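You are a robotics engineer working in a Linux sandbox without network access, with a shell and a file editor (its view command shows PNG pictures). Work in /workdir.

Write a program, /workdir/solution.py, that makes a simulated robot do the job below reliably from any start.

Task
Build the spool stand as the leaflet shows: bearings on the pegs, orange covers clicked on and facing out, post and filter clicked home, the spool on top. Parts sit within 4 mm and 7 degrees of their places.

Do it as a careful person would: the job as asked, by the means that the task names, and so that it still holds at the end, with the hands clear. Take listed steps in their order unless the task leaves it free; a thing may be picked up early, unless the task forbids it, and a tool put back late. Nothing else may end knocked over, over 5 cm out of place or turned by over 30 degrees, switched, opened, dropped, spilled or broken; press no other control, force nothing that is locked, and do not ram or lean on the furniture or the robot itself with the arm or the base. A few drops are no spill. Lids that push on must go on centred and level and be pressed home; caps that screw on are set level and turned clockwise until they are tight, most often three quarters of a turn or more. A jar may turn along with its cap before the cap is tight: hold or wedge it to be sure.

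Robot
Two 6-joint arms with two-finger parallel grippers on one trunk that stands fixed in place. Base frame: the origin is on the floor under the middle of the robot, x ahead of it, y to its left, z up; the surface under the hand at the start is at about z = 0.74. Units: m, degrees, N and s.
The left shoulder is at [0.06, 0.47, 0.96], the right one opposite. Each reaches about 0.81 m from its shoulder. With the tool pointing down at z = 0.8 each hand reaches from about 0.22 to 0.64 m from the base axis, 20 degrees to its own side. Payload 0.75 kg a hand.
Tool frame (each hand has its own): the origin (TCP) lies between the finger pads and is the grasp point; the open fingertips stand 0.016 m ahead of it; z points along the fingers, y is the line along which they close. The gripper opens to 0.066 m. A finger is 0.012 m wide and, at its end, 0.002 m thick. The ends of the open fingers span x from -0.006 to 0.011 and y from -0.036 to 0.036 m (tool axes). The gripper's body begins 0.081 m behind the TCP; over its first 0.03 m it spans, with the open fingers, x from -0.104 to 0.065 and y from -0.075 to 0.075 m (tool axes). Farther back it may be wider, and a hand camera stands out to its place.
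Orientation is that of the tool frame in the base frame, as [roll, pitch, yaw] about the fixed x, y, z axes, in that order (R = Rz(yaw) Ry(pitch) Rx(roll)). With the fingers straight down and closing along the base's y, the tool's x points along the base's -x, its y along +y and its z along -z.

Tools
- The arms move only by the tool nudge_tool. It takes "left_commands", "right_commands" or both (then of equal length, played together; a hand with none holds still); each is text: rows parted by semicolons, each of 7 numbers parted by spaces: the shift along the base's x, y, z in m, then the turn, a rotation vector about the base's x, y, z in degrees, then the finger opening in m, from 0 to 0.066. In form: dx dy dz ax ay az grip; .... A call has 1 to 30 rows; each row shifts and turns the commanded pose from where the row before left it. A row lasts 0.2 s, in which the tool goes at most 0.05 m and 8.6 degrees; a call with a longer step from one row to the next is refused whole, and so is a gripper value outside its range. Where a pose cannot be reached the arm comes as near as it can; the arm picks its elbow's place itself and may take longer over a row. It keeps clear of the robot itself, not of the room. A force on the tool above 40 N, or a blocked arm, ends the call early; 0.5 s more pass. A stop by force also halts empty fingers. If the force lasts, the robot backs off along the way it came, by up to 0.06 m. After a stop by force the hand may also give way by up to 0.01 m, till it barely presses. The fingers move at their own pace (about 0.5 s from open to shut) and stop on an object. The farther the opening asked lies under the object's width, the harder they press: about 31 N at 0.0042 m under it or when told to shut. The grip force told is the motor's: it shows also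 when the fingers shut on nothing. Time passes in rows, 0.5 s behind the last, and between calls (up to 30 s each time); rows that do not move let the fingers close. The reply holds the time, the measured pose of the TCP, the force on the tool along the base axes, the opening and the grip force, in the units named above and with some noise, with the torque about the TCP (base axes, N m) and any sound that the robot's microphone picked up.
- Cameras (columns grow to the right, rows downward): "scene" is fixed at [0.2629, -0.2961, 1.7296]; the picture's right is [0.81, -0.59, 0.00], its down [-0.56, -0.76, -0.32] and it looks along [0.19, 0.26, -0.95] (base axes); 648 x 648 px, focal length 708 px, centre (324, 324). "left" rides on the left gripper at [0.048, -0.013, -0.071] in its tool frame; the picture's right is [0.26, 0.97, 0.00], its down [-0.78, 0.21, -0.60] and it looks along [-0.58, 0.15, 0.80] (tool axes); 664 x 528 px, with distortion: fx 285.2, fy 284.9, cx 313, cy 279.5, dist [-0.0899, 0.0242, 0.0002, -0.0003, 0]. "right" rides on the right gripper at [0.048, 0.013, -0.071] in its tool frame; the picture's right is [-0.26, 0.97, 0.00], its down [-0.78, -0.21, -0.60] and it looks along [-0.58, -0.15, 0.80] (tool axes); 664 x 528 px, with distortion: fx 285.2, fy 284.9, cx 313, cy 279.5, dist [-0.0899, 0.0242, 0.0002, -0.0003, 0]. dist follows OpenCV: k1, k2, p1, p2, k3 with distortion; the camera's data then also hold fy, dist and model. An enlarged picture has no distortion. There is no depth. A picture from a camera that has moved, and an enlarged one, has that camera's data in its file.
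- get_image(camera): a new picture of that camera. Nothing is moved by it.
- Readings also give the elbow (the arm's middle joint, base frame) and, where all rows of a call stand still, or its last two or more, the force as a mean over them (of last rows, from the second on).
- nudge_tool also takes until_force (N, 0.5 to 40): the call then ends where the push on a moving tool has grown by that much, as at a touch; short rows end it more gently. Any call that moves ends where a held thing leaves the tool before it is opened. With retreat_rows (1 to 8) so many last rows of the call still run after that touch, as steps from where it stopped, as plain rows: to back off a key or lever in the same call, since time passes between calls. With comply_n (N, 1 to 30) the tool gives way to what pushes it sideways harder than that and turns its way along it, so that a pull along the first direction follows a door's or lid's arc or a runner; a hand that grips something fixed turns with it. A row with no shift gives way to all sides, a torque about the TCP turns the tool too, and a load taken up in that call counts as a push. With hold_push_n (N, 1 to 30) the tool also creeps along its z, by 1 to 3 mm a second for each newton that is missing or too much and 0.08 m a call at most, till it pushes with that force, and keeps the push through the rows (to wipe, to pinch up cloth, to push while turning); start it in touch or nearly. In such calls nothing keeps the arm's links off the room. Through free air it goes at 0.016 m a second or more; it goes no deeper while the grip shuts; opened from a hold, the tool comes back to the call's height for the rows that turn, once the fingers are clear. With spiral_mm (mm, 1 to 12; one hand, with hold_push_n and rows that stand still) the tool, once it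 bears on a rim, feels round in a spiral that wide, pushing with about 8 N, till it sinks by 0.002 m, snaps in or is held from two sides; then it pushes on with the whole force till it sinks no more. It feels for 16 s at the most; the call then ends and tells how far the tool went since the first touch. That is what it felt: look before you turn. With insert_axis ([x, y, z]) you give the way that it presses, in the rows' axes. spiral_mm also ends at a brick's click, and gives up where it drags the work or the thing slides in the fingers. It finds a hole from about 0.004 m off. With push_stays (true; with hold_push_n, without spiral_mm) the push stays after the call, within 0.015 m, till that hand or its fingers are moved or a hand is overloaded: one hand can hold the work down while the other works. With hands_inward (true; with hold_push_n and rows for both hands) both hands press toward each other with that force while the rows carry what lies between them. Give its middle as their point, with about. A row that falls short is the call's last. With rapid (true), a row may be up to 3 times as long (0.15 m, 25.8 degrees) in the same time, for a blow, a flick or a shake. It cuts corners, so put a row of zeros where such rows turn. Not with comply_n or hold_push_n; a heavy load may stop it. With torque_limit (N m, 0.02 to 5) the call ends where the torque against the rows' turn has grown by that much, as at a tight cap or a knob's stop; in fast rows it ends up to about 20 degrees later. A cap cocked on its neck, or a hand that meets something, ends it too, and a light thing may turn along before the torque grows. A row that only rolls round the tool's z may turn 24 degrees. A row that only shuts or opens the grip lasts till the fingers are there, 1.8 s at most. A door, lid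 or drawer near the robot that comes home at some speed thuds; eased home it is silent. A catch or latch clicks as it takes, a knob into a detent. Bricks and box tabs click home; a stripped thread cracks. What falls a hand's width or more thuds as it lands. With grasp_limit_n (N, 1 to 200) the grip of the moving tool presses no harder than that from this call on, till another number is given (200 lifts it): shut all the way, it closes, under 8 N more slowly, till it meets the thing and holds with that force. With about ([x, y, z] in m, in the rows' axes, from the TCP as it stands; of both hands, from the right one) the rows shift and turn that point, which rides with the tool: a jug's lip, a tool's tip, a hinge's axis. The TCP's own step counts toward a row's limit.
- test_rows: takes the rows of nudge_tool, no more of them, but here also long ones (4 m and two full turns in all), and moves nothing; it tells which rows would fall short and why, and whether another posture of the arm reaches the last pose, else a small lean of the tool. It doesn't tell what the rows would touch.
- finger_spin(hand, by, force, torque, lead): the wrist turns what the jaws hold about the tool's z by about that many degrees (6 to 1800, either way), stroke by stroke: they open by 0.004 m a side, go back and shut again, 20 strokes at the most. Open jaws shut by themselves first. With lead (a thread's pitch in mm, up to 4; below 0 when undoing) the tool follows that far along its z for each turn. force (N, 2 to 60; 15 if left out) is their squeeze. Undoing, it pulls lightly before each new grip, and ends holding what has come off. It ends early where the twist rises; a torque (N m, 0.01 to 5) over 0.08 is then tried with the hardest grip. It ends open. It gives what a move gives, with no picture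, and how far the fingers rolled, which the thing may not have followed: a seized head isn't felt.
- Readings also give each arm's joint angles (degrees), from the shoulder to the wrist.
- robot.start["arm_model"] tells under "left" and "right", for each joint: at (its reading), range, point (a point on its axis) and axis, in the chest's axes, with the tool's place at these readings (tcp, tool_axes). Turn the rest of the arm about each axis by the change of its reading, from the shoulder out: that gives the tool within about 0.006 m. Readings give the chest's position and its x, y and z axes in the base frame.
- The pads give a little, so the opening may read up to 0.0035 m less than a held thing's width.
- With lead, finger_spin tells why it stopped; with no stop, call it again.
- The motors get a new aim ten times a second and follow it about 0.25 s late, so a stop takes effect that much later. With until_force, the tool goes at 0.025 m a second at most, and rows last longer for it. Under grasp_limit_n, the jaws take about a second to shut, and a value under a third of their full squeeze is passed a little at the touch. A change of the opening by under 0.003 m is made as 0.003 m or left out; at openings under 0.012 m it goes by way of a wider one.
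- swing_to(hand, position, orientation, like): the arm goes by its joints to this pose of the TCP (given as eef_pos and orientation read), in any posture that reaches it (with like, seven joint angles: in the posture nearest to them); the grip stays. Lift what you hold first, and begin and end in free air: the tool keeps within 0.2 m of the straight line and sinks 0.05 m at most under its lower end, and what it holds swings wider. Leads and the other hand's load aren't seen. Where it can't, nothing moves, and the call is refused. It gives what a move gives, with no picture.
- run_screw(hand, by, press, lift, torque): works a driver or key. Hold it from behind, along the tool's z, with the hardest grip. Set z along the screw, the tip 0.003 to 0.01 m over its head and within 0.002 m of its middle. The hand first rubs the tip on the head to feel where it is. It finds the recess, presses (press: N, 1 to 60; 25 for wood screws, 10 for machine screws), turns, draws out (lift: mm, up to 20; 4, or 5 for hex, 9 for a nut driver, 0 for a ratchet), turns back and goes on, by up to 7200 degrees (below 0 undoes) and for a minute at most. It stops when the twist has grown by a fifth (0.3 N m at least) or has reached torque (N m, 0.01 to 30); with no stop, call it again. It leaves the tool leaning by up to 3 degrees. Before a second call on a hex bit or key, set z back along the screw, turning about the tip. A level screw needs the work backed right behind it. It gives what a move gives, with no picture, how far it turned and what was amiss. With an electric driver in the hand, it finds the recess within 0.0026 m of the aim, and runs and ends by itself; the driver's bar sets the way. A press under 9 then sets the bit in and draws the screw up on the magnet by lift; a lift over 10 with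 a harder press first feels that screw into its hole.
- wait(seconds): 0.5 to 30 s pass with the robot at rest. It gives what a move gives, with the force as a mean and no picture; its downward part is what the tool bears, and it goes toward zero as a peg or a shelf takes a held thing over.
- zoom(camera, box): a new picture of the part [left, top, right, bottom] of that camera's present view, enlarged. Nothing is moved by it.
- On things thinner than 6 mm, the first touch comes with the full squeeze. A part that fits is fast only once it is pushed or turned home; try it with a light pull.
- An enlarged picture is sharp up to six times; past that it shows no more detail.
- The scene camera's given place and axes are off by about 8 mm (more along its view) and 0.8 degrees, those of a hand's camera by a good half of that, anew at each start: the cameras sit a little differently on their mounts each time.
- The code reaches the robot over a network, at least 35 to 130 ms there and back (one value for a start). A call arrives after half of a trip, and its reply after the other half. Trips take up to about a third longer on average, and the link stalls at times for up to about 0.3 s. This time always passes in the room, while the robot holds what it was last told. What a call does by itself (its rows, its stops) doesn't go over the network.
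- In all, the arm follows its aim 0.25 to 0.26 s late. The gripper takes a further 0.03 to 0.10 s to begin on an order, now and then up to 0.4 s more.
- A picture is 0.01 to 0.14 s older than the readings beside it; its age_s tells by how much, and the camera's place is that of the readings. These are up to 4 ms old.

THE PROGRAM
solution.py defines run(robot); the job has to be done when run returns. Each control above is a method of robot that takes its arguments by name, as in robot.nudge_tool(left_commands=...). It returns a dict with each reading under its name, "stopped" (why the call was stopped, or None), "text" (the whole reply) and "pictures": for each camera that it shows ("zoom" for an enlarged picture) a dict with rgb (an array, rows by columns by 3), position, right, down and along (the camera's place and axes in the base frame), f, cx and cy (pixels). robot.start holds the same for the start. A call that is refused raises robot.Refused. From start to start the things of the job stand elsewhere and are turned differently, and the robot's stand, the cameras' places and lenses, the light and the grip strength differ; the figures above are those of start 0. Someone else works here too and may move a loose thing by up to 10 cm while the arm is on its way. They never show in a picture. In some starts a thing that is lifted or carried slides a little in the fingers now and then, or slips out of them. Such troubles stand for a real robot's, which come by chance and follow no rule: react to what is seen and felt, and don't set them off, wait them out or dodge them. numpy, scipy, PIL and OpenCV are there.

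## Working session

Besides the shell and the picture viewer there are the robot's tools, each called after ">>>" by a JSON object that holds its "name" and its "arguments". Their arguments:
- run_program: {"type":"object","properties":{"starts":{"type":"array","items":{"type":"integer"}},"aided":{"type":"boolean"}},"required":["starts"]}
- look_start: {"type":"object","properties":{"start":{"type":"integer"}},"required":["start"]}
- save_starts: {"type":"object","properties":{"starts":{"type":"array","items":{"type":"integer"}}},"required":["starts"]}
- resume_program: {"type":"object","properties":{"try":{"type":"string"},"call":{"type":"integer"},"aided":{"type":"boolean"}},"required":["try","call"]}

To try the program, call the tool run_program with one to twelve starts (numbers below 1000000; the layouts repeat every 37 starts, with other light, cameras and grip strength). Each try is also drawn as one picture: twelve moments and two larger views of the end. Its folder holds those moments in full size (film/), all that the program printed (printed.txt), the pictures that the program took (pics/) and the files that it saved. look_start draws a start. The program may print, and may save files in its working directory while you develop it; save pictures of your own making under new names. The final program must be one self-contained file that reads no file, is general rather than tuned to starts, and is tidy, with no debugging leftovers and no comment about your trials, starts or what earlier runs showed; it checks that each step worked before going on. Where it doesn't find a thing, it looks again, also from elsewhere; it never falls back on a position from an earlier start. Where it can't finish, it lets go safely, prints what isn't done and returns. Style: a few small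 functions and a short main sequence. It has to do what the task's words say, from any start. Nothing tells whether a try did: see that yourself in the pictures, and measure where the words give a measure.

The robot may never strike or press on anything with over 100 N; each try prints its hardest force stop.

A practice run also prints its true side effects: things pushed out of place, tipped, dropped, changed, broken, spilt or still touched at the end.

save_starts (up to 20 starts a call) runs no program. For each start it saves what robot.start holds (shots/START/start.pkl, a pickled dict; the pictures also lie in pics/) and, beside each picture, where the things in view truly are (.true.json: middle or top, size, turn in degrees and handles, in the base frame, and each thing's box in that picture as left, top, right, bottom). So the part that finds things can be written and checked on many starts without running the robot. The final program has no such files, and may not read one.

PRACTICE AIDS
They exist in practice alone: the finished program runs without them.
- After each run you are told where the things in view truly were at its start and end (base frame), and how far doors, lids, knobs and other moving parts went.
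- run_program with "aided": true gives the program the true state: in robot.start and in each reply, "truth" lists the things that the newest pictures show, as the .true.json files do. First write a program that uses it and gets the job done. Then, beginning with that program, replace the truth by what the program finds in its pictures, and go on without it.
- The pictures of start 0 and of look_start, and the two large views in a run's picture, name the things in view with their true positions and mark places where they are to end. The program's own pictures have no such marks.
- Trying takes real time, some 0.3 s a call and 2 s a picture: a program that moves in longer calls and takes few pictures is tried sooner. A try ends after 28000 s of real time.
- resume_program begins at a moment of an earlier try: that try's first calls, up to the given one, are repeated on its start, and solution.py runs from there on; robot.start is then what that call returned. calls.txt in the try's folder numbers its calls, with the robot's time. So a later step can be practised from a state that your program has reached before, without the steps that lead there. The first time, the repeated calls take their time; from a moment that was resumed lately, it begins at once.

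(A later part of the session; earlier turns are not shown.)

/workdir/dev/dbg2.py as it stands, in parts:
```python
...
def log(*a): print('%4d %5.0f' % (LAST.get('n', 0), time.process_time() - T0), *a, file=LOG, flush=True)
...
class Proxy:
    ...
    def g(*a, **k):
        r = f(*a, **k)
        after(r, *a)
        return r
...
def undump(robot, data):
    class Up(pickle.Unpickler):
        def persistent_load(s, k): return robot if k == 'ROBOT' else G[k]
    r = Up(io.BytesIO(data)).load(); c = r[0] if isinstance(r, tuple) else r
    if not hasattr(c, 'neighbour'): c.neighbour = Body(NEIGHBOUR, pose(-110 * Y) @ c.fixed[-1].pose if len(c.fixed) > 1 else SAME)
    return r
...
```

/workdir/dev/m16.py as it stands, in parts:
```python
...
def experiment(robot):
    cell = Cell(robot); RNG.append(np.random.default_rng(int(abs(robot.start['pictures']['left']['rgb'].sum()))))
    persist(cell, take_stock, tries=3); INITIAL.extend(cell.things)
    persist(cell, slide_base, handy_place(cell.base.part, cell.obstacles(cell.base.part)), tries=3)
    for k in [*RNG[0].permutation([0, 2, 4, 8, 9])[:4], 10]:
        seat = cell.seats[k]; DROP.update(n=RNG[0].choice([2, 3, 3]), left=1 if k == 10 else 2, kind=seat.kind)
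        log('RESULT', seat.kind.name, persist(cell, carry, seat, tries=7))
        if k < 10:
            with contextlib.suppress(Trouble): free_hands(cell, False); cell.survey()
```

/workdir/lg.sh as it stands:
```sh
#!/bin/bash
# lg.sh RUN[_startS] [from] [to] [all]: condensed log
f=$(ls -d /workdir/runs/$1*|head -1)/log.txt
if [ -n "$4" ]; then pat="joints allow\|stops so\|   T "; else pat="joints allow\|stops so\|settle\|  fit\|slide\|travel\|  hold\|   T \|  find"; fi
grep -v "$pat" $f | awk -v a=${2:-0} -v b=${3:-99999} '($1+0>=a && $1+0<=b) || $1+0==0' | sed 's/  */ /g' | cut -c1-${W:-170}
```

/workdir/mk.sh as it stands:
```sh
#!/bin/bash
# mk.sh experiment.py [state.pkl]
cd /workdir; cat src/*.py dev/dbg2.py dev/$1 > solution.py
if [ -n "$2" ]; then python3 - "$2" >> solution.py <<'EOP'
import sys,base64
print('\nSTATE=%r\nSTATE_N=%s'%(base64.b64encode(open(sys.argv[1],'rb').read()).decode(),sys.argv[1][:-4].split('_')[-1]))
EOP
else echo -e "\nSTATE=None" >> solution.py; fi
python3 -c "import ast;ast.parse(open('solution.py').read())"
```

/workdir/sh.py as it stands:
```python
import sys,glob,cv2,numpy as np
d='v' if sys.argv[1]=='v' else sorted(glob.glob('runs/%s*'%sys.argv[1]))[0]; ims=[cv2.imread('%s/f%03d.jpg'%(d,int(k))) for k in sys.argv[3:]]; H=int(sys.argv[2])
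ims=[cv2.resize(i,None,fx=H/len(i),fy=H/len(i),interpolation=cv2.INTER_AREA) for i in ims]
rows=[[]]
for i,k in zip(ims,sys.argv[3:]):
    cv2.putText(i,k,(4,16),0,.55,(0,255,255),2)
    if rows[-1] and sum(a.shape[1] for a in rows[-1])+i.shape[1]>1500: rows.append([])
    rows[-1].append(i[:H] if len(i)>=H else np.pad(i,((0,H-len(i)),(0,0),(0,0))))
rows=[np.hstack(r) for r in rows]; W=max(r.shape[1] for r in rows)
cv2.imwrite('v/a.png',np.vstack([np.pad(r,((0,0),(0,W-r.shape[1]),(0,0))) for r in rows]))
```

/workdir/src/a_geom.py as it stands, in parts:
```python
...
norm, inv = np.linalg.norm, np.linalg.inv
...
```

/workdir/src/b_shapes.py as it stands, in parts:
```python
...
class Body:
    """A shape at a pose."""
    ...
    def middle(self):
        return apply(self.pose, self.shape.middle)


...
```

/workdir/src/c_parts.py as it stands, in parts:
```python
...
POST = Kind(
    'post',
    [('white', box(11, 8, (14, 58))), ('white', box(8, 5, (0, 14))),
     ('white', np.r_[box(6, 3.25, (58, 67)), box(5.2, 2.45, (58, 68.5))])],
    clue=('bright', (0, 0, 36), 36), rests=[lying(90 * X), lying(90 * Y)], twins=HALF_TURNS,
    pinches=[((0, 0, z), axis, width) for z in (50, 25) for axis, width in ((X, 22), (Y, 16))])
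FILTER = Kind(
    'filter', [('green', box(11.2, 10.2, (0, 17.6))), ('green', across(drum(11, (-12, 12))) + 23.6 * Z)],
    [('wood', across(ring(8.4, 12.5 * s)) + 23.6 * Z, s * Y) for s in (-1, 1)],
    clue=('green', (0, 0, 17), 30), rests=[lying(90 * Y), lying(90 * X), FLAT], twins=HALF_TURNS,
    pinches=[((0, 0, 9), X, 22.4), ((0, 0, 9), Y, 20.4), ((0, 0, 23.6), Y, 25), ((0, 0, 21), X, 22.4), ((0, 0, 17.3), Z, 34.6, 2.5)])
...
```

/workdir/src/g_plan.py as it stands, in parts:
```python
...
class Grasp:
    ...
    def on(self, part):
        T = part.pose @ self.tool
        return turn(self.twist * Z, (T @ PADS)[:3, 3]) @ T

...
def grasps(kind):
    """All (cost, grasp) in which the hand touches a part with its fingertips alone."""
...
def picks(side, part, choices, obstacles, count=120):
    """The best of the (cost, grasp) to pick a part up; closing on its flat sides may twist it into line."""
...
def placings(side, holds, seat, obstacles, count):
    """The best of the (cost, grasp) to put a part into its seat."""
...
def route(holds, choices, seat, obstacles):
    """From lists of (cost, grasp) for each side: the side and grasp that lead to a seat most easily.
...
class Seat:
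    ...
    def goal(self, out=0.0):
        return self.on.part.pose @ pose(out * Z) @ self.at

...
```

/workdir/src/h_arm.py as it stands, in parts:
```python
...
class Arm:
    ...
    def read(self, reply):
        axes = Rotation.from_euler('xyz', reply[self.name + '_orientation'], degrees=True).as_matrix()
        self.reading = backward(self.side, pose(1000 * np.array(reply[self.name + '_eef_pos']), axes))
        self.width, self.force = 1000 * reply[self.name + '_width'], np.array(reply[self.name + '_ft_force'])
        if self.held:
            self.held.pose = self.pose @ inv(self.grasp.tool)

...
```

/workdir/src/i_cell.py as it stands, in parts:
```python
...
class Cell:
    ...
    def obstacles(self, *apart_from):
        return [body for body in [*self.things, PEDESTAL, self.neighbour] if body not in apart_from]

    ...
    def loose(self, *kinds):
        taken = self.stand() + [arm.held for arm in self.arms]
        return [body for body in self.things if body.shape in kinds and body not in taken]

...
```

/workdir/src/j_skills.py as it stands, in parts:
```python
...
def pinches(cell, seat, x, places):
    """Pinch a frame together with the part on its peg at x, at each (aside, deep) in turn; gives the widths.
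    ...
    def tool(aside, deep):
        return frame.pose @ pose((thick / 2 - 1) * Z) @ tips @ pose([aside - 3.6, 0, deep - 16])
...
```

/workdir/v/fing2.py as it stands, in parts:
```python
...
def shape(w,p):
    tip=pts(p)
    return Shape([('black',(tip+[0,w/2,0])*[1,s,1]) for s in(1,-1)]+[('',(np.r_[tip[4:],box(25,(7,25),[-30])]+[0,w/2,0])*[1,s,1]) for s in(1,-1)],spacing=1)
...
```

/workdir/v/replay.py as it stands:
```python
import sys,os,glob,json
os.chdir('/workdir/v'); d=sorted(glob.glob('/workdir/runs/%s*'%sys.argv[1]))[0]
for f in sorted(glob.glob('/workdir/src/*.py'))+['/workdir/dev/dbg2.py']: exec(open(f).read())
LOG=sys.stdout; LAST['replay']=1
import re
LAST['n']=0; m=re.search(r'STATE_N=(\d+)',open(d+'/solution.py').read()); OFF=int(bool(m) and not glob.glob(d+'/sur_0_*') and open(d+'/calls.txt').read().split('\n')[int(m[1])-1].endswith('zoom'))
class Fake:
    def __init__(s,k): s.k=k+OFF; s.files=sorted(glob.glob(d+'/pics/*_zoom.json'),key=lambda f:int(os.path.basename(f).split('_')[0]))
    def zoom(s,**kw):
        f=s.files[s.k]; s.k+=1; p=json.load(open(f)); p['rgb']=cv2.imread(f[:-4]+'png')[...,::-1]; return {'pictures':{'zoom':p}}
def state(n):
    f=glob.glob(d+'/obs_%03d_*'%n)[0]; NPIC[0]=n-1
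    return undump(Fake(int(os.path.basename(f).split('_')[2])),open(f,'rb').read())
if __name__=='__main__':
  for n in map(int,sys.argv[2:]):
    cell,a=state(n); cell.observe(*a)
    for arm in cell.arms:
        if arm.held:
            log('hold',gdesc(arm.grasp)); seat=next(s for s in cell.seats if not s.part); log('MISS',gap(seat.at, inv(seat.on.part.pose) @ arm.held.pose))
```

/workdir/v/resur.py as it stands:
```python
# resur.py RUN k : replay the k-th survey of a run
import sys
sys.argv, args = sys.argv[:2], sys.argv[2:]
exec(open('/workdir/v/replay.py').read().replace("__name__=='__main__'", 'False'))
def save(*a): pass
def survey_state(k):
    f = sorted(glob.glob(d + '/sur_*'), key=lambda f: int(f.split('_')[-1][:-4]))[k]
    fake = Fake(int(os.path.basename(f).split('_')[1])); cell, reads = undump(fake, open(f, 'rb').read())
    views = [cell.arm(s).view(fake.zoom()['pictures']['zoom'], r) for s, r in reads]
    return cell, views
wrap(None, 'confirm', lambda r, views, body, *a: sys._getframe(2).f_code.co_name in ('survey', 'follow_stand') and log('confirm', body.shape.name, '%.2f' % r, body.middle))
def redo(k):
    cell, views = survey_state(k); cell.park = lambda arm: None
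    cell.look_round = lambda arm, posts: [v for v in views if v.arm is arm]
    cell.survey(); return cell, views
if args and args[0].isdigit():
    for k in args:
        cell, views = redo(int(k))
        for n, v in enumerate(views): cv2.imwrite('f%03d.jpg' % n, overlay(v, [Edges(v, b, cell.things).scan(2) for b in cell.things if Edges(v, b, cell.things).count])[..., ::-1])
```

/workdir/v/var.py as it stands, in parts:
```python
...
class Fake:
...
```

```bash
cd /workdir && grep "route filter" runs/054_start155/log.txt | sed 's/  */ /g' | cut -c1-170; cat > v/t63.py <<'EOF'
import sys
sys.argv=['x','054_start155']
exec(open('/workdir/v/resur.py').read())
cell=undump(Fake(0),open(d+'/state_survey_427.pkl','rb').read()); part=cell.loose(FILTER)[0]
print(*['%s%s'%(b.shape.name[:4],b.middle.round()) for b in cell.things])
seat=cell.seats[9]; seat.on.part=Body(POST,seat.on.goal())
for obst in (cell.obstacles(part), cell.obstacles(part,*cell.loose(POST))+[seat.on.part]):
    for s in (1,-1):
        print(s,[(round(float(c),1),g.width,g.tool[:3,2].round(1).tolist()) for c,g in placings(s,grasps(FILTER),seat,obst,10)][:4])
    holds={s:picks(s,part,grasps(part.shape),obst) for s in (1,-1)}
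    route(holds,grasps(FILTER),seat,obst)
EOF
python3 v/t63.py | sed 's/  */ /g' | cut -c1-420
```

```text
 298 134 route filter 7.2 1 at [-11.6 0. 30.4] z [ 1. -0. -0.3] y [0. 1. 0.] w 25 tw 0 => at [0. 8.1 2.1] z [-0. -0.5 0.9] y [ 1. -0. 0.] w 22 tw 0
 311 134 route filter 5.9 1 at [-11.6 0.1 30.2] z [ 1. -0. -0.3] y [ 0. 1. -0.] w 25 tw 0 => at [0. 8.1 2.1] z [-0. -0.5 0.9] y [ 1. -0. 0.] w 22 tw 0
 363 156 route filter inf
 374 157 route filter inf
 427 181 route filter inf
 477 199 route filter 4.4 1 at [-11.7 0. 30.2] z [ 0.7 0. -0.7] y [ 0. -1. 0.] w 25 tw 0 => None
 491 199 route filter 1.6 1 at [-13.4 -0.1 30. ] z [ 0.7 -0. -0.7] y [ 0. -1. 0.] w 25 tw 0 => None
 543 219 route filter 8.9 1 at [-13.5 0. 23.5] z [ 1. 0. -0.3] y [ 0. -1. 0.] w 25 tw 0 => at [-0. -1.9 -1.5] z [0. 0.5 0.9] y [ 1. -0. 0.] w 22 tw 0
 556 221 route filter 7.0 1 at [-13.1 -0.1 22.7] z [ 1. 0. -0.3] y [ 0. -1. 0.] w 25 tw 0 => at [-0. -1.9 -1.5] z [0. 0.5 0.9] y [ 1. -0. 0.] w 22 tw 0
 574 222 route filter 3.7 -1 at [-0.5 -3.7 -1. ] z [0. 0.5 0.9] y [ 1. -0. -0.] w 22 tw 0 => at [ 3.6 -0. 33.6] z [-0. 0. -1.] y [0. 1. 0.] w 25 tw 0
 593 222 route filter 0.3 1 at [ 2.4 0.1 34.7] z [ 0. 0. -1.] y [-0. 1. 0.] w 25 tw 0 => None
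base[ 347. -268. 758.] choc[ 426. -478. 750.] spoo[ 426. -478. 817.] leaf[ 770. -278. 872.] rack[477. -48. 746.] fram[410. 131. 750.] fram[394. -48. 750.] cove[ 509. -286. 745.] bear[470. 30. 756.] bear[474. -21. 756.] bear[478. -73. 756.] bear[ 482. -125. 756.] hold[ 295. -449. 749.] post[ 295. -449. 780.] cove[347. 60. 754.] filt[ 558. -179. 751.]
1 [(0.5, 25, [-0.0, 0.0, -1.0]), (0.6, 25, [-0.3, 0.0, -1.0]), (0.6, 22.4, [0.0, -0.0, -1.0]), (0.6, 22.4, [0.0, -0.0, -1.0])]
-1 []
 0 9 route filter 11.3 1 at [-13.5 0. 23.7] z [ 1. -0. 0.3] y [0. 1. 0.] w 25 tw 0 => at [13. -3.6 17.3] z [-1. 0. 0.] y [ 0. 0. -1.] w 35 tw 0
1 [(0.5, 25, [-0.0, 0.0, -1.0]), (0.6, 25, [-0.3, 0.0, -1.0]), (0.7, 25, [-0.0, 0.0, -1.0]), (0.7, 22.4, [0.0, -0.0, -1.0])]
-1 []
 0 17 route filter 11.3 1 at [-13.5 0. 23.7] z [ 1. -0. 0.3] y [0. 1. 0.] w 25 tw 0 => at [13. -3.6 17.3] z [-1. 0. 0.] y [ 0. 0. -1.] w 35 tw 0
```

```bash
cd /workdir && python3 - <<'EOF'
s=open('dev/m16.py').read()
s=s.replace("for k in [*RNG[0].permutation([0, 2, 4, 8, 9])[:4], 10]:","if RNG[0].random() < .5: FILTER.pinches[-1] = (*FILTER.pinches[-1][:3], -0.2); log('RESULT zpinch')\n    for k in [9, 8, 2, RNG[0].choice([0, 10])]:")
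open('dev/m16.py','w').write(s)
EOF
./mk.sh m16.py; cp -r src old/src_i5; rm -rf runs/051_*/pics
```

```text
(no output)
```

>>> {"name": "run_program", "arguments": {"starts": [150,152,154,156,158,160,162], "aided": true}}

```text
start 150: the program ran to its end; ended at 2598 s after 1085 calls; force stops 0; side effects: ss bearing0 on the floor; picture: runs/055_start150/film.png
truly, at the start (base frame, m): stand base middle [0.514, -0.238, 0.756], turned 97.0 degrees; roller frame middle [0.574, -0.04, 0.75], turned 105.0 degrees; ball bearing middle [0.419, 0.12, 0.755], turned -86.0 degrees; ball bearing middle [0.423, 0.069, 0.755], turned -86.0 degrees; roller frame middle [0.461, 0.246, 0.75], turned -86.0 degrees; ball bearing middle [0.427, 0.017, 0.755], turned -86.0 degrees; ball bearing middle [0.431, -0.035, 0.755], turned -86.0 degrees; small spool middle [0.575, -0.397, 0.817], turned -18.0 degrees; frame cover middle [0.338, -0.242, 0.744], turned -30.0 degrees; frame cover middle [0.325, 0.073, 0.744], turned -92.0 degrees; guide post middle [0.34, -0.359, 0.78], turned -127.0 degrees; dust filter middle [0.394, -0.517, 0.751], turned 115.0 degrees; bearing rack middle [0.425, 0.043, 0.748], turned -86.0 degrees; post holder middle [0.34, -0.359, 0.749], turned -127.0 degrees; spool chock middle [0.575, -0.397, 0.75], turned -108.0 degrees
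truly, at the end (base frame, m): stand base middle [0.514, -0.238, 0.756], turned 96.0 degrees; roller frame middle [0.575, -0.04, 0.75], turned 105.0 degrees; ball bearing middle [-1.406, -0.622, 0.011], turned 140.0 degrees; ball bearing middle [0.423, 0.069, 0.755], turned -86.0 degrees; roller frame middle [0.461, 0.246, 0.75], turned -86.0 degrees; ball bearing middle [0.428, 0.017, 0.755], turned -85.0 degrees; ball bearing middle [0.431, -0.035, 0.755], turned -86.0 degrees; small spool middle [0.493, -0.066, 0.81], turned -91.0 degrees; frame cover middle [0.338, -0.242, 0.744], turned -30.0 degrees; frame cover middle [0.325, 0.073, 0.744], turned -92.0 degrees; guide post middle [0.391, -0.481, 0.748], turned 81.0 degrees; dust filter middle [0.344, -0.091, 0.757], turned 45.0 degrees; bearing rack middle [0.425, 0.043, 0.748], turned -86.0 degrees; red tape gun middle [0.464, 0.449, 0.769], turned 10.0 degrees; leaflet middle [0.829, -0.132, 0.873], turned -79.0 degrees; post holder middle [0.34, -0.361, 0.749], turned -127.0 degrees
truly, parts that move: brown carton right bottom flap turns from 90 (shut) to 0 (open) degrees: -0 at the start, -0 to -0 on the way, -0 at the end; brown carton back bottom flap turns from 90 (shut) to 0 (open) degrees: 0 at the start, 0 to 0 on the way, 0 at the end; brown carton right wall turns from 90 (shut) to 0 (open) degrees: 2 at the start, 2 to 2 on the way, 2 at the end; brown carton right top flap turns from 90 (shut) to 0 (open) degrees: -0 at the start, -0 to -0 on the way, -0 at the end
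Trying again: the filter has slipped in the right hand.
Trying again: the filter has slipped in the right hand.
Trying again: the post has slipped in the right hand.
Trying again: the post has slipped in the right hand.
Trying again: a post is not in sight.
Trying again: the bearing has slipped in the left hand.
Trying again: the bearing has slipped in the right hand.
Trying again: a bearing is not in sight.
Trying again: a bearing is not in sight.
Trying again: a bearing is not in sight.
Trying again: a bearing is not in sight.
Trying again: a bearing is not in sight.
Trying again: the spool has slipped in the right hand.

start 152: the program ran to its end; ended at 2461 s after 1105 calls; force stops 5, the hardest at 40 N; side effects: none; picture: runs/055_start152/film.png
truly, at the start (base frame, m): stand base middle [0.475, -0.204, 0.756], turned 148.0 degrees; roller frame middle [0.56, 0.026, 0.75], turned -13.0 degrees; ball bearing middle [0.416, 0.127, 0.755], turned -110.0 degrees; ball bearing middle [0.398, 0.078, 0.755], turned -110.0 degrees; roller frame middle [0.473, 0.243, 0.75], turned -131.0 degrees; ball bearing middle [0.38, 0.029, 0.755], turned -110.0 degrees; ball bearing middle [0.362, -0.019, 0.755], turned -110.0 degrees; small spool middle [0.386, -0.484, 0.817], turned -36.0 degrees; frame cover middle [0.246, -0.159, 0.744], turned -84.0 degrees; frame cover middle [0.244, 0.121, 0.744], turned 89.0 degrees; guide post middle [0.288, -0.34, 0.78], turned -74.0 degrees; dust filter middle [0.32, -0.183, 0.751], turned -169.0 degrees; post holder middle [0.288, -0.34, 0.749], turned -74.0 degrees; spool chock middle [0.386, -0.484, 0.75], turned -126.0 degrees; bearing rack middle [0.389, 0.054, 0.748], turned -110.0 degrees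; leaflet middle [0.773, -0.185, 0.873], turned -93.0 degrees
truly, at the end (base frame, m): 
truly, parts that move: brown carton right bottom flap turns from 90 (shut) to 0 (open) degrees: -0 at the start, -0 to -0 on the way, -0 at the end; brown carton right top flap turns from 90 (shut) to 0 (open) degrees: -0 at the start, -0 to -0 on the way, -0 at the end; brown carton back bottom flap turns from 90 (shut) to 0 (open) degrees: 0 at the start, 0 to 0 on the way, 0 at the end; brown carton right wall turns from 90 (shut) to 0 (open) degrees: 2 at the start, 2 to 2 on the way, 2 at the end
Trying again: the filter has slipped in the right hand.
Trying again: the filter has slipped in the right hand.
Trying again: the post has slipped in the right hand.
Trying again: the post has slipped in the right hand.
Trying again: the right hand is held up on its way to the post.
Trying again: the bearing has slipped in the left hand.
Trying again: the bearing has slipped in the right hand.
Trying again: the frame has slipped in the left hand.
Trying again: the left arm fell short: stopped in row 6 (left hand): the force on the tool passed its limit at 40 N (the readings are from after the stop); the commanded pose is now the measured one.
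Trying again: the left arm fell short: stopped in row 7 (left hand): the force on the tool passed its limit at 40 N (the readings are from after the stop); the commanded pose is now the measured one.
Trying again: the left arm fell short: stopped in row 6 (left hand): the force on the tool passed its limit at 40 N (the readings are from after the stop); the commanded pose is now the measured one.
Trying again: the left arm fell short: stopped in row 5 (left hand): the force on the tool passed its limit at 40 N (the readings are from after the stop); the commanded pose is now the measured one.
Trying again: the left arm fell short: stopped in row 6 (left hand): the force on the tool passed its limit at 40 N (the readings are from after the stop); the commanded pose is now the measured one.
Trying again: the frame has slipped in the right hand.

start 154: the program ran to its end; ended at 3523 s after 1291 calls; force stops 0; side effects: none; picture: runs/055_start154/film.png
truly, at the start (base frame, m): stand base middle [0.507, -0.273, 0.756], turned 17.0 degrees; roller frame middle [0.421, -0.062, 0.75], turned -85.0 degrees; ball bearing middle [0.52, 0.055, 0.755], turned -76.0 degrees; ball bearing middle [0.532, 0.005, 0.755], turned -76.0 degrees; roller frame middle [0.3, 0.152, 0.75], turned -144.0 degrees; ball bearing middle [0.544, -0.046, 0.755], turned -76.0 degrees; ball bearing middle [0.557, -0.096, 0.755], turned -76.0 degrees; small spool middle [0.513, -0.479, 0.817], turned 19.0 degrees; frame cover middle [0.299, -0.204, 0.744], turned 55.0 degrees; frame cover middle [0.341, -0.047, 0.744], turned 81.0 degrees; guide post middle [0.373, -0.45, 0.78], turned -80.0 degrees; dust filter middle [0.286, -0.326, 0.751], turned -61.0 degrees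; post holder middle [0.373, -0.45, 0.749], turned -80.0 degrees; bearing rack middle [0.538, -0.02, 0.748], turned -76.0 degrees; spool chock middle [0.513, -0.479, 0.75], turned -71.0 degrees
truly, at the end (base frame, m): stand base middle [0.507, -0.273, 0.756], turned 17.0 degrees; roller frame middle [0.421, -0.062, 0.75], turned -85.0 degrees; ball bearing middle [0.368, -0.177, 0.751], turned -91.0 degrees; ball bearing middle [0.531, 0.006, 0.755], turned -76.0 degrees; roller frame middle [0.3, 0.152, 0.75], turned -144.0 degrees; ball bearing middle [0.544, -0.045, 0.755], turned -76.0 degrees; ball bearing middle [0.556, -0.095, 0.755], turned -76.0 degrees; small spool middle [0.422, -0.454, 0.778], turned -95.0 degrees; frame cover middle [0.299, -0.203, 0.744], turned 55.0 degrees; frame cover middle [0.341, -0.047, 0.744], turned 81.0 degrees; guide post middle [0.4, 0.052, 0.748], turned -180.0 degrees; dust filter middle [0.327, -0.215, 0.756], turned -116.0 degrees; post holder middle [0.342, -0.45, 0.749], turned -113.0 degrees; red tape gun middle [0.414, 0.399, 0.769], turned 10.0 degrees; spool chock middle [0.513, -0.479, 0.75], turned -71.0 degrees; brown carton right bottom flap middle [0.288, 0.605, 0.744], turned to -0.0 degrees (shut 90.0, open 0.0)
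truly, parts that move: brown carton right bottom flap turns from 90 (shut) to 0 (open) degrees: -0 at the start, -0 to -0 on the way, -0 at the end; brown carton right wall turns from 90 (shut) to 0 (open) degrees: 2 at the start, 2 to 2 on the way, 2 at the end; brown carton back bottom flap turns from 90 (shut) to 0 (open) degrees: 0 at the start, 0 to 0 on the way, 0 at the end; brown carton right top flap turns from 90 (shut) to 0 (open) degrees: -0 at the start, -0 to -0 on the way, -0 at the end; brown carton back top flap turns from 90 (shut) to 0 (open) degrees: 0 at the start, 0 to 0 on the way, 0 at the end; brown carton back wall turns from 90 (shut) to 0 (open) degrees: 178 at the start, 178 to 178 on the way, 178 at the end
Trying again: the filter has slipped in the right hand.
Trying again: a filter is not in sight.
Trying again: a filter is not in sight.
Trying again: a filter is not in sight.
Trying again: a filter is not in sight.
Trying again: a filter is not in sight.
Trying again: a filter is not in sight.
Trying again: the post has slipped in the right hand.
Trying again: the post has slipped in the right hand.
Trying again: the bearing has slipped in the left hand.
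Trying again: the bearing has slipped in the right hand.
Trying again: the spool has slipped in the right hand.
Trying again: a spool is not in sight.
Trying again: a spool is not in sight.
Trying again: a spool is not in sight.
Trying again: a spool is not in sight.
Trying again: a spool is not in sight.
Trying again: a spool is not in sight.

start 156: the simulator could not run this start; take another

start 158: the program ran to its end; ended at 3016 s after 1326 calls; force stops 0; side effects: none; picture: runs/055_start158/film.png
truly, at the start (base frame, m): stand base middle [0.543, -0.252, 0.756], turned 23.0 degrees; roller frame middle [0.367, -0.291, 0.75], turned -80.0 degrees; ball bearing middle [0.515, 0.122, 0.755], turned -91.0 degrees; ball bearing middle [0.514, 0.07, 0.755], turned -91.0 degrees; roller frame middle [0.354, -0.144, 0.75], turned -20.0 degrees; ball bearing middle [0.512, 0.018, 0.755], turned -91.0 degrees; ball bearing middle [0.511, -0.034, 0.755], turned -91.0 degrees; small spool middle [0.383, -0.521, 0.817], turned 16.0 degrees; frame cover middle [0.406, 0.011, 0.744], turned -167.0 degrees; frame cover middle [0.334, 0.19, 0.744], turned -114.0 degrees; guide post middle [0.322, -0.402, 0.78], turned -94.0 degrees; dust filter middle [0.295, -0.276, 0.751], turned 88.0 degrees; post holder middle [0.322, -0.402, 0.749], turned -94.0 degrees; bearing rack middle [0.513, 0.044, 0.748], turned -91.0 degrees; spool chock middle [0.383, -0.521, 0.75], turned -74.0 degrees
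truly, at the end (base frame, m): stand base middle [0.543, -0.252, 0.756], turned 23.0 degrees; roller frame middle [0.343, -0.269, 0.764], turned 180.0 degrees; ball bearing middle [0.57, -0.225, 0.766], turned 95.0 degrees; ball bearing middle [0.513, 0.07, 0.755], turned -91.0 degrees; roller frame middle [0.354, -0.144, 0.75], turned -20.0 degrees; ball bearing middle [0.512, 0.018, 0.755], turned -91.0 degrees; ball bearing middle [0.511, -0.034, 0.755], turned -91.0 degrees; small spool middle [0.383, -0.521, 0.817], turned 16.0 degrees; frame cover middle [0.406, 0.011, 0.744], turned -167.0 degrees; frame cover middle [0.334, 0.19, 0.744], turned -114.0 degrees; guide post middle [0.376, 0.078, 0.751], turned -87.0 degrees; dust filter middle [0.376, -0.058, 0.757], turned -179.0 degrees; bearing rack middle [0.513, 0.044, 0.748], turned -91.0 degrees; red tape gun middle [0.464, 0.399, 0.769], turned 10.0 degrees; brown carton right bottom flap middle [0.338, 0.605, 0.744], turned to -0.0 degrees (shut 90.0, open 0.0); brown carton back bottom flap middle [0.334, 0.635, 0.751], turned to 0.0 degrees (shut 90.0, open 0.0)
truly, parts that move: brown carton right bottom flap turns from 90 (shut) to 0 (open) degrees: -0 at the start, -0 to -0 on the way, -0 at the end; brown carton back bottom flap turns from 90 (shut) to 0 (open) degrees: 0 at the start, 0 to 0 on the way, 0 at the end; brown carton right wall turns from 90 (shut) to 0 (open) degrees: 2 at the start, 2 to 2 on the way, 2 at the end; brown carton right top flap turns from 90 (shut) to 0 (open) degrees: -0 at the start, -0 to -0 on the way, -0 at the end; brown carton back wall turns from 90 (shut) to 0 (open) degrees: 178 at the start, 178 to 178 on the way, 178 at the end
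Trying again: the filter has slipped in the right hand.
Trying again: the filter has slipped in the right hand.
Trying again: the post has slipped in the right hand.
Trying again: the post has slipped in the right hand.
Trying again: the bearing has slipped in the left hand.
Trying again: the bearing has slipped in the right hand.
Trying again: a bearing is not in sight.
Trying again: a bearing is not in sight.
Trying again: a bearing is not in sight.
Trying again: a bearing is not in sight.
Trying again: a bearing is not in sight.
Trying again: the frame has slipped in the right hand.
Trying again: the grip on the frame missed.
Trying again: the frame is not where it was.
Trying again: the frame has slipped in the right hand.

start 160: the simulator could not run this start; take another

start 162: the program ran to its end; ended at 4728 s after 1558 calls; force stops 0; side effects: none; picture: runs/055_start162/film.png
truly, at the start (base frame, m): stand base middle [0.557, -0.167, 0.756], turned -1.0 degrees; roller frame middle [0.352, -0.16, 0.75], turned -18.0 degrees; ball bearing middle [0.493, 0.199, 0.755], turned -113.0 degrees; ball bearing middle [0.473, 0.151, 0.755], turned -113.0 degrees; roller frame middle [0.581, 0.248, 0.75], turned -98.0 degrees; ball bearing middle [0.453, 0.103, 0.755], turned -113.0 degrees; ball bearing middle [0.433, 0.055, 0.755], turned -113.0 degrees; small spool middle [0.537, -0.421, 0.817], turned 11.0 degrees; frame cover middle [0.349, -0.022, 0.744], turned -100.0 degrees; frame cover middle [0.311, 0.117, 0.744], turned 65.0 degrees; guide post middle [0.333, -0.352, 0.78], turned -98.0 degrees; dust filter middle [0.305, -0.247, 0.751], turned -36.0 degrees; bearing rack middle [0.463, 0.127, 0.748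], turned -113.0 degrees; post holder middle [0.333, -0.352, 0.749], turned -98.0 degrees; red tape gun middle [0.464, 0.499, 0.769], turned 10.0 degrees
truly, at the end (base frame, m): stand base middle [0.532, -0.185, 0.756], turned 13.0 degrees; roller frame middle [0.345, -0.183, 0.764], turned 180.0 degrees; ball bearing middle [0.603, -0.14, 0.75], turned -82.0 degrees; ball bearing middle [0.472, 0.152, 0.755], turned -112.0 degrees; roller frame middle [0.581, 0.248, 0.75], turned -98.0 degrees; ball bearing middle [0.452, 0.104, 0.755], turned -112.0 degrees; ball bearing middle [0.432, 0.057, 0.755], turned -112.0 degrees; small spool middle [0.537, -0.421, 0.817], turned 11.0 degrees; frame cover middle [0.349, -0.022, 0.744], turned -100.0 degrees; frame cover middle [0.311, 0.117, 0.744], turned 65.0 degrees; guide post middle [0.402, -0.319, 0.774], turned -117.0 degrees; dust filter middle [0.483, 0.047, 0.752], turned 117.0 degrees; bearing rack middle [0.462, 0.128, 0.748], turned -112.0 degrees; post holder middle [0.333, -0.352, 0.749], turned -97.0 degrees; spool chock middle [0.537, -0.421, 0.75], turned -79.0 degrees; red tape gun middle [0.464, 0.499, 0.769], turned 10.0 degrees
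truly, parts that move: brown carton right bottom flap turns from 90 (shut) to 0 (open) degrees: -0 at the start, -0 to -0 on the way, -0 at the end; brown carton right wall turns from 90 (shut) to 0 (open) degrees: 2 at the start, 2 to 2 on the way, 2 at the end; brown carton right top flap turns from 90 (shut) to 0 (open) degrees: -0 at the start, -0 to -0 on the way, -0 at the end; brown carton back bottom flap turns from 90 (shut) to 0 (open) degrees: 0 at the start, 0 to 0 on the way, 0 at the end
Trying again: the filter has slipped in the right hand.
Trying again: the filter has slipped in the right hand.
Trying again: the post has slipped in the right hand.
Trying again: a post is not in sight.
Trying again: a post is not in sight.
Trying again: a post is not in sight.
Trying again: a post is not in sight.
Trying again: a post is not in sight.
Trying again: a post is not in sight.
Trying again: the bearing has slipped in the left hand.
Trying again: the bearing had to be dragged within reach first.
Trying again: the bearing has slipped in the right hand.
Trying again: there is no way to pick up a bearing.
Trying again: a bearing is not in sight.
Trying again: a bearing is not in sight.
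Trying again: a bearing is not in sight.
Trying again: the frame has slipped in the right hand.
Trying again: the frame has slipped in the right hand.
```

```bash
cd /workdir; ls runs | grep 055; tail -2 runs/055_start156/log.txt runs/055_start160/log.txt 2>&1 | cut -c1-150; cat /sys/fs/cgroup/memory.events 2>/dev/null | tr '\n' ' '; dmesg 2>/dev/null | grep -i "killed" | tail -3 | cut -c1-200; grep "RESULT zp" runs/055_*/log.txt; n=$(grep -m1 "fell short" runs/055_start152/log.txt | awk '{print $1}'); W=150 ./lg.sh 055_start152 $((n-22)) $n all | grep -v "SURVEY\|travel" | tail -22; grep "find filter\|recognise filter" runs/055_start154/log.txt | sed -n '3,9p' | sed 's/  */ /g' | cut -c1-150;  grep "find spool\|recognise spool\|TRUE small" runs/055_start154/log.txt | sed -n '2,8p' | sed 's/  */ /g' | cut -c1-150
```

```text
055_start150
055_start152
055_start154
055_start156
055_start158
055_start160
055_start162
tail: option used in invalid context -- 2
runs/055_start150/log.txt:  47    62 RESULT zpinch
runs/055_start152/log.txt:  49    58 RESULT zpinch
runs/055_start154/log.txt:  46    59 RESULT zpinch
runs/055_start158/log.txt:  49    57 RESULT zpinch
runs/055_start160/log.txt:  50    55 RESULT zpinch
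runs/055_start162/log.txt:  63   118 RESULT zpinch
 841 464 find frame 1 0.73[419. 21. 750.]
 843 476 recognise frame [419. 21. 750.] -> 0.71 [419. 20. 750.] up [ 0. -0. 1.] x [-0.9 -0.5]
 843 476 fit f101 close fra 0.12
 843 476 SEEN frame [419.4 20.4 750.3] [0.0, -0.0, 1.0]
 843 477 route frame 8.6 -1 at [-35.4 0. 20.5] z [ 0. 0. -1.] y [0. 1. 0.] w 28 tw 0 => at [0.4 7.4 7.6] z [-0.3 -1. 0. ] y [0. 0. 1.] w 15 tw 0
 846 477 fit f102 fra 0.86 fra[ 2.3 -1.9 0. 0.1 0.2 -0.6] L[-0.7 -1.9 3. -3.6 2.6 0.1]
 847 477 > stopped in row 6 (left hand): the force on the tool passed its limit at 40 N (the readings are from after the stop); the commanded pose is 
 847 477 TROUBLE the left arm fell short: stopped in row 6 (left hand): the force on the tool passed its limit at 40 N (the readings are from after th
 107 72 find filter 1 0.42[ 335. -215. 751.]
 109 79 recognise filter [ 335. -215. 751.] -> 0.33 [ 335. -217. 752.] up [0. 1. 0.] x [-0.6 -0.8]
 109 83 find filter 3 0.42[ 335. -215. 751.]
 111 89 recognise filter [ 335. -215. 751.] -> 0.34 [ 335. -217. 752.] up [0. 1. 0.] x [-0.6 -0.8]
 157 98 find filter 1 0.41[ 335. -215. 751.]
 159 105 recognise filter [ 335. -215. 751.] -> 0.34 [ 335. -216. 752.] up [0. 1. 0.] x [-0.6 -0.8]
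 159 109 find filter 3 0.42[ 335. -217. 752.]
 984 686 find spool 1 0.18[ 402. -441. 817.] 0.16[ 420. -407. 817.] 0.15[ 389. -457. 817.]
 986 698 find spool 3 0.19[ 454. -461. 763.] 0.18[ 420. -413. 810.] 0.18[ 402. -441. 817.] 0.15[ 389. -457. 817.]
 988 708 recognise spool [ 454. -461. 763.] -> 0.25 [ 447. -461. 768.] up [0. 0.1 1. ] x [-0.9 0.3]
 990 717 recognise spool [ 420. -413. 810.] -> 0.18 [ 408. -436. 817.] up [0. 1. 0.] x [0.7 0.7]
 992 727 recognise spool [ 402. -441. 817.] -> 0.14 [ 400. -451. 817.] up [-0. 1. 0.] x [-0.2 -1. ]
 996 744 TRUE small spool [ 422. -454. 778.] -95.0 9
1042 753 find spool 1 0.17[ 419. -413. 817.] 0.17[ 403. -441. 817.] 0.14[ 391. -456. 817.]
```

```bash
cd /workdir && for s in 156 160; do tail -n2 runs/055_start$s/log.txt | cut -c1-150; ls runs/055_start$s | wc -l; done; W=400 ./lg.sh 055_start152 843 853 all | grep -v "find\|recog"; grep -B3 "fell short" runs/055_start152/log.txt | grep "travel\|slide" | cut -c1-150;  python3 sh.py 055_start152 330 101 102
```

```text
 355   167   recognise post in its holder [ 528. -683.  777.] -> 0.22 [ 528. -683.  777.] up [0. 0. 1.] x [0. 1.]
 355   167   fit f046 close pos 0.24
123
 404   140  travel left [ 270.  520. 1000.] miss [-0.3  0.9 -0.6 -0.1 -0.5  0.1] q [-13. -23. 125.  -1.  83. -13.]
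 406   140  travel left [ 290.  400. 1040.] miss [-0.7 -0.8 -0.1  0.1  0.4 -0.1] q [ 18. -24. 118.  -1.  84.  18.]
129
 843 476 fit f101 close fra 0.12
 843 476 SURVEY base[ 474. -198. 758.] choc[ 390. -480. 750.] spoo[ 388. -479. 817.] leaf[ 775. -173. 872.] rack[384. 60. 746.] fram[556. 38. 750.] cove[237. 124. 745.] cove[ 243. -157. 744.] bear[360. -16. 756.] bear[378. 36. 756.] bear[393. 86. 755.] filt[ 344. -121. 751.] hold[ 290. -337. 750.] post[429. -30. 751.] bear[ 528. -361. 744.] fram[419. 20. 750.]
 843 476 SEEN frame [419.4 20.4 750.3] [0.0, -0.0, 1.0]
 843 477 route frame 8.6 -1 at [-35.4 0. 20.5] z [ 0. 0. -1.] y [0. 1. 0.] w 28 tw 0 => at [0.4 7.4 7.6] z [-0.3 -1. 0. ] y [0. 0. 1.] w 15 tw 0
 845 477 travel left [455. 29.7 810.5] miss [ 0.7 1.8 -0.8 0.2 0.1 -0.1] q [ 48. 62. 34. -0. 83. -102.]
 846 477 fit f102 fra 0.86 fra[ 2.3 -1.9 0. 0.1 0.2 -0.6] L[-0.7 -1.9 3. -3.6 2.6 0.1]
 847 477 > stopped in row 6 (left hand): the force on the tool passed its limit at 40 N (the readings are from after the stop); the commanded pose is now the measured one
 847 477 TROUBLE the left arm fell short: stopped in row 6 (left hand): the force on the tool passed its limit at 40 N (the readings are from after the stop); the commanded pose is now the measured one < send < send
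 848 477 grip left 40 40.0 F [ 21.3 -23. -4.2]
 849 477 grip left 40 40.0 F [ 19.6 -23.8 -4. ]
 850 477 slide left [455.4 30.6 846.3] miss [-4.5 1.4 -6.3 0.3 0.2 -0.3] F [ 19. -21.4 -2.2]
 851 477 grip right 66 66.0 F [0.1 1. 1.4]
 852 477 grip right 66 66.0 F [0.2 1.4 1.5]
 853 477 slide right [ 287.1 -400.9 1084.2] miss [ 1.3 0.2 -8.4 -0.4 1.4 -0.1] F [-6.5 -1.6 -6.5]
 845   477  travel left [455.   29.7 810.5] miss [ 0.7  1.8 -0.8  0.2  0.1 -0.1] q [  48.   62.   34.   -0.   83. -102.]
 879   483  travel left [460.6  33.1 810.4] miss [ 0.1 -1.7  4.1 -0.   0.  -0.1] q [48. 64. 30.  0. 86. 78.]
 913   488  travel left [454.6  29.6 810.3] miss [-2.  -0.6  4.3 -0.1  0.1  0.5] q [  48.   63.   33.    0.   85. -101.]
 948   493  travel left [455.2  29.7 810.2] miss [ 1.  -2.5  4.4 -0.2  0.1  0. ] q [  48.   65.   28.    0.   87. -102.]
 983   499  travel left [455.6  31.1 810.2] miss [ 1.  -0.9  4.1 -0.5  0.1  0.1] q [  48.   64.   31.    1.   86. -127.]
```

View /workdir/v/a.png

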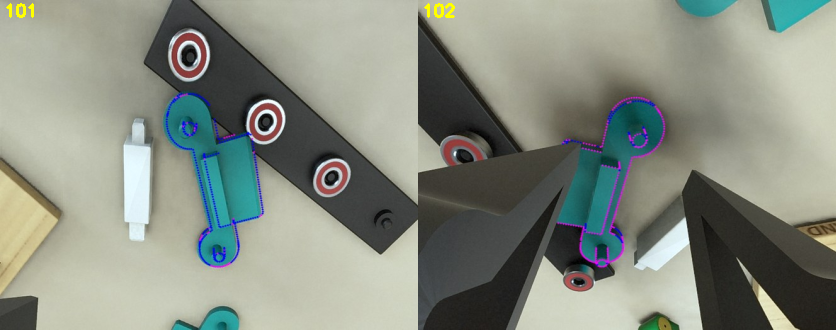

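```bash
cd /workdir && python3 - <<'EOF'
import glob,numpy as np
rows=[]
for d in sorted(glob.glob('runs/04[6-9]_*')+glob.glob('runs/05[1345]_*')):
    try: m=np.loadtxt(d+'/moves.txt')
    except Exception: continue
    if m.ndim<2: continue
    q3=m[:,16]; F=np.linalg.norm(m[:,20:23],axis=1); rows.append(np.c_[q3,F])
    if q3.min()<48: print(d[5:],'min q3 %.0f n<48: %d maxF %.0f'%(q3.min(),(q3<48).sum(),F[q3<48].max()),end=' | ')
r=np.vstack(rows); print()
for a in range(25,75,5):
    s=(r[:,0]>=a)&(r[:,0]<a+5)
    if s.any(): print(a,s.sum(),np.percentile(r[s,1],[50,90,100]).round())
EOF
```

```text
046_start11 min q3 29 n<48: 5 maxF 24 | 046_start13 min q3 40 n<48: 3 maxF 23 | 046_start23 min q3 12 n<48: 86 maxF 29 | 046_start38 min q3 28 n<48: 67 maxF 29 | 046_start39 min q3 28 n<48: 2 maxF 24 | 046_start45 min q3 25 n<48: 49 maxF 30 | 046_start47 min q3 36 n<48: 69 maxF 31 | 046_start53 min q3 25 n<48: 31 maxF 24 | 046_start9 min q3 39 n<48: 8 maxF 24 | 047_start46 min q3 27 n<48: 10 maxF 25 | 047_start48 min q3 27 n<48: 5 maxF 24 | 047_start51 min q3 29 n<48: 54 maxF 31 | 047_start60 min q3 27 n<48: 53 maxF 33 | 047_start76 min q3 27 n<48: 18 maxF 27 | 047_start78 min q3 40 n<48: 16 maxF 24 | 047_start81 min q3 28 n<48: 16 maxF 27 | 048_start111 min q3 40 n<48: 3 maxF 21 | 048_start112 min q3 41 n<48: 15 maxF 23 | 048_start114 min q3 44 n<48: 6 maxF 23 | 048_start116 min q3 40 n<48: 6 maxF 24 | 048_start117 min q3 31 n<48: 1 maxF 14 | 048_start119 min q3 27 n<48: 86 maxF 31 | 048_start121 min q3 28 n<48: 52 maxF 30 | 049_start123 min q3 27 n<48: 4 maxF 25 | 049_start124 min q3 35 n<48: 32 maxF 31 | 049_start126 min q3 27 n<48: 8 maxF 26 | 049_start128 min q3 27 n<48: 17 maxF 25 | 049_start129 min q3 27 n<48: 6 maxF 25 | 049_start130 min q3 47 n<48: 1 maxF 8 | 051_start129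 min q3 27 n<48: 25 maxF 25 | 051_start131 min q3 27 n<48: 32 maxF 26 | 051_start132 min q3 29 n<48: 11 maxF 28 | 051_start133 min q3 28 n<48: 5 maxF 27 | 051_start135 min q3 28 n<48: 3 maxF 24 | 051_start136 min q3 27 n<48: 11 maxF 25 | 051_start137 min q3 27 n<48: 5 maxF 26 | 053_start149 min q3 27 n<48: 42 maxF 25 | 053_start151 min q3 27 n<48: 50 maxF 25 | 054_start153 min q3 27 n<48: 33 maxF 27 | 054_start155 min q3 27 n<48: 23 maxF 26 | 054_start157 min q3 27 n<48: 68 maxF 25 | 054_start159 min q3 27 n<48: 47 maxF 26 | 054_start161 min q3 27 n<48: 32 maxF 26 | 054_start163 min q3 27 n<48: 88 maxF 32 | 054_start165 min q3 27 n<48: 52 maxF 27 | 055_start150 min q3 27 n<48: 36 maxF 27 | 055_start152 min q3 27 n<48: 59 maxF 32 | 055_start154 min q3 27 n<48: 40 maxF 27 | 055_start156 min q3 27 n<48: 7 maxF 24 | 055_start158 min q3 27 n<48: 39 maxF 25 | 055_start160 min q3 27 n<48: 12 maxF 25 | 055_start162 min q3 27 n<48: 38 maxF 26 | 
25 483 [23. 25. 32.]
30 212 [23. 25. 27.]
35 154 [13. 25. 33.]
40 321 [13. 24. 31.]
45 623 [11. 23. 30.]
50 990 [11. 22. 29.]
55 1394 [10. 20. 27.]
60 1687 [ 9. 19. 27.]
65 1892 [ 8. 18. 30.]
70 2601 [11. 19. 23.]
```

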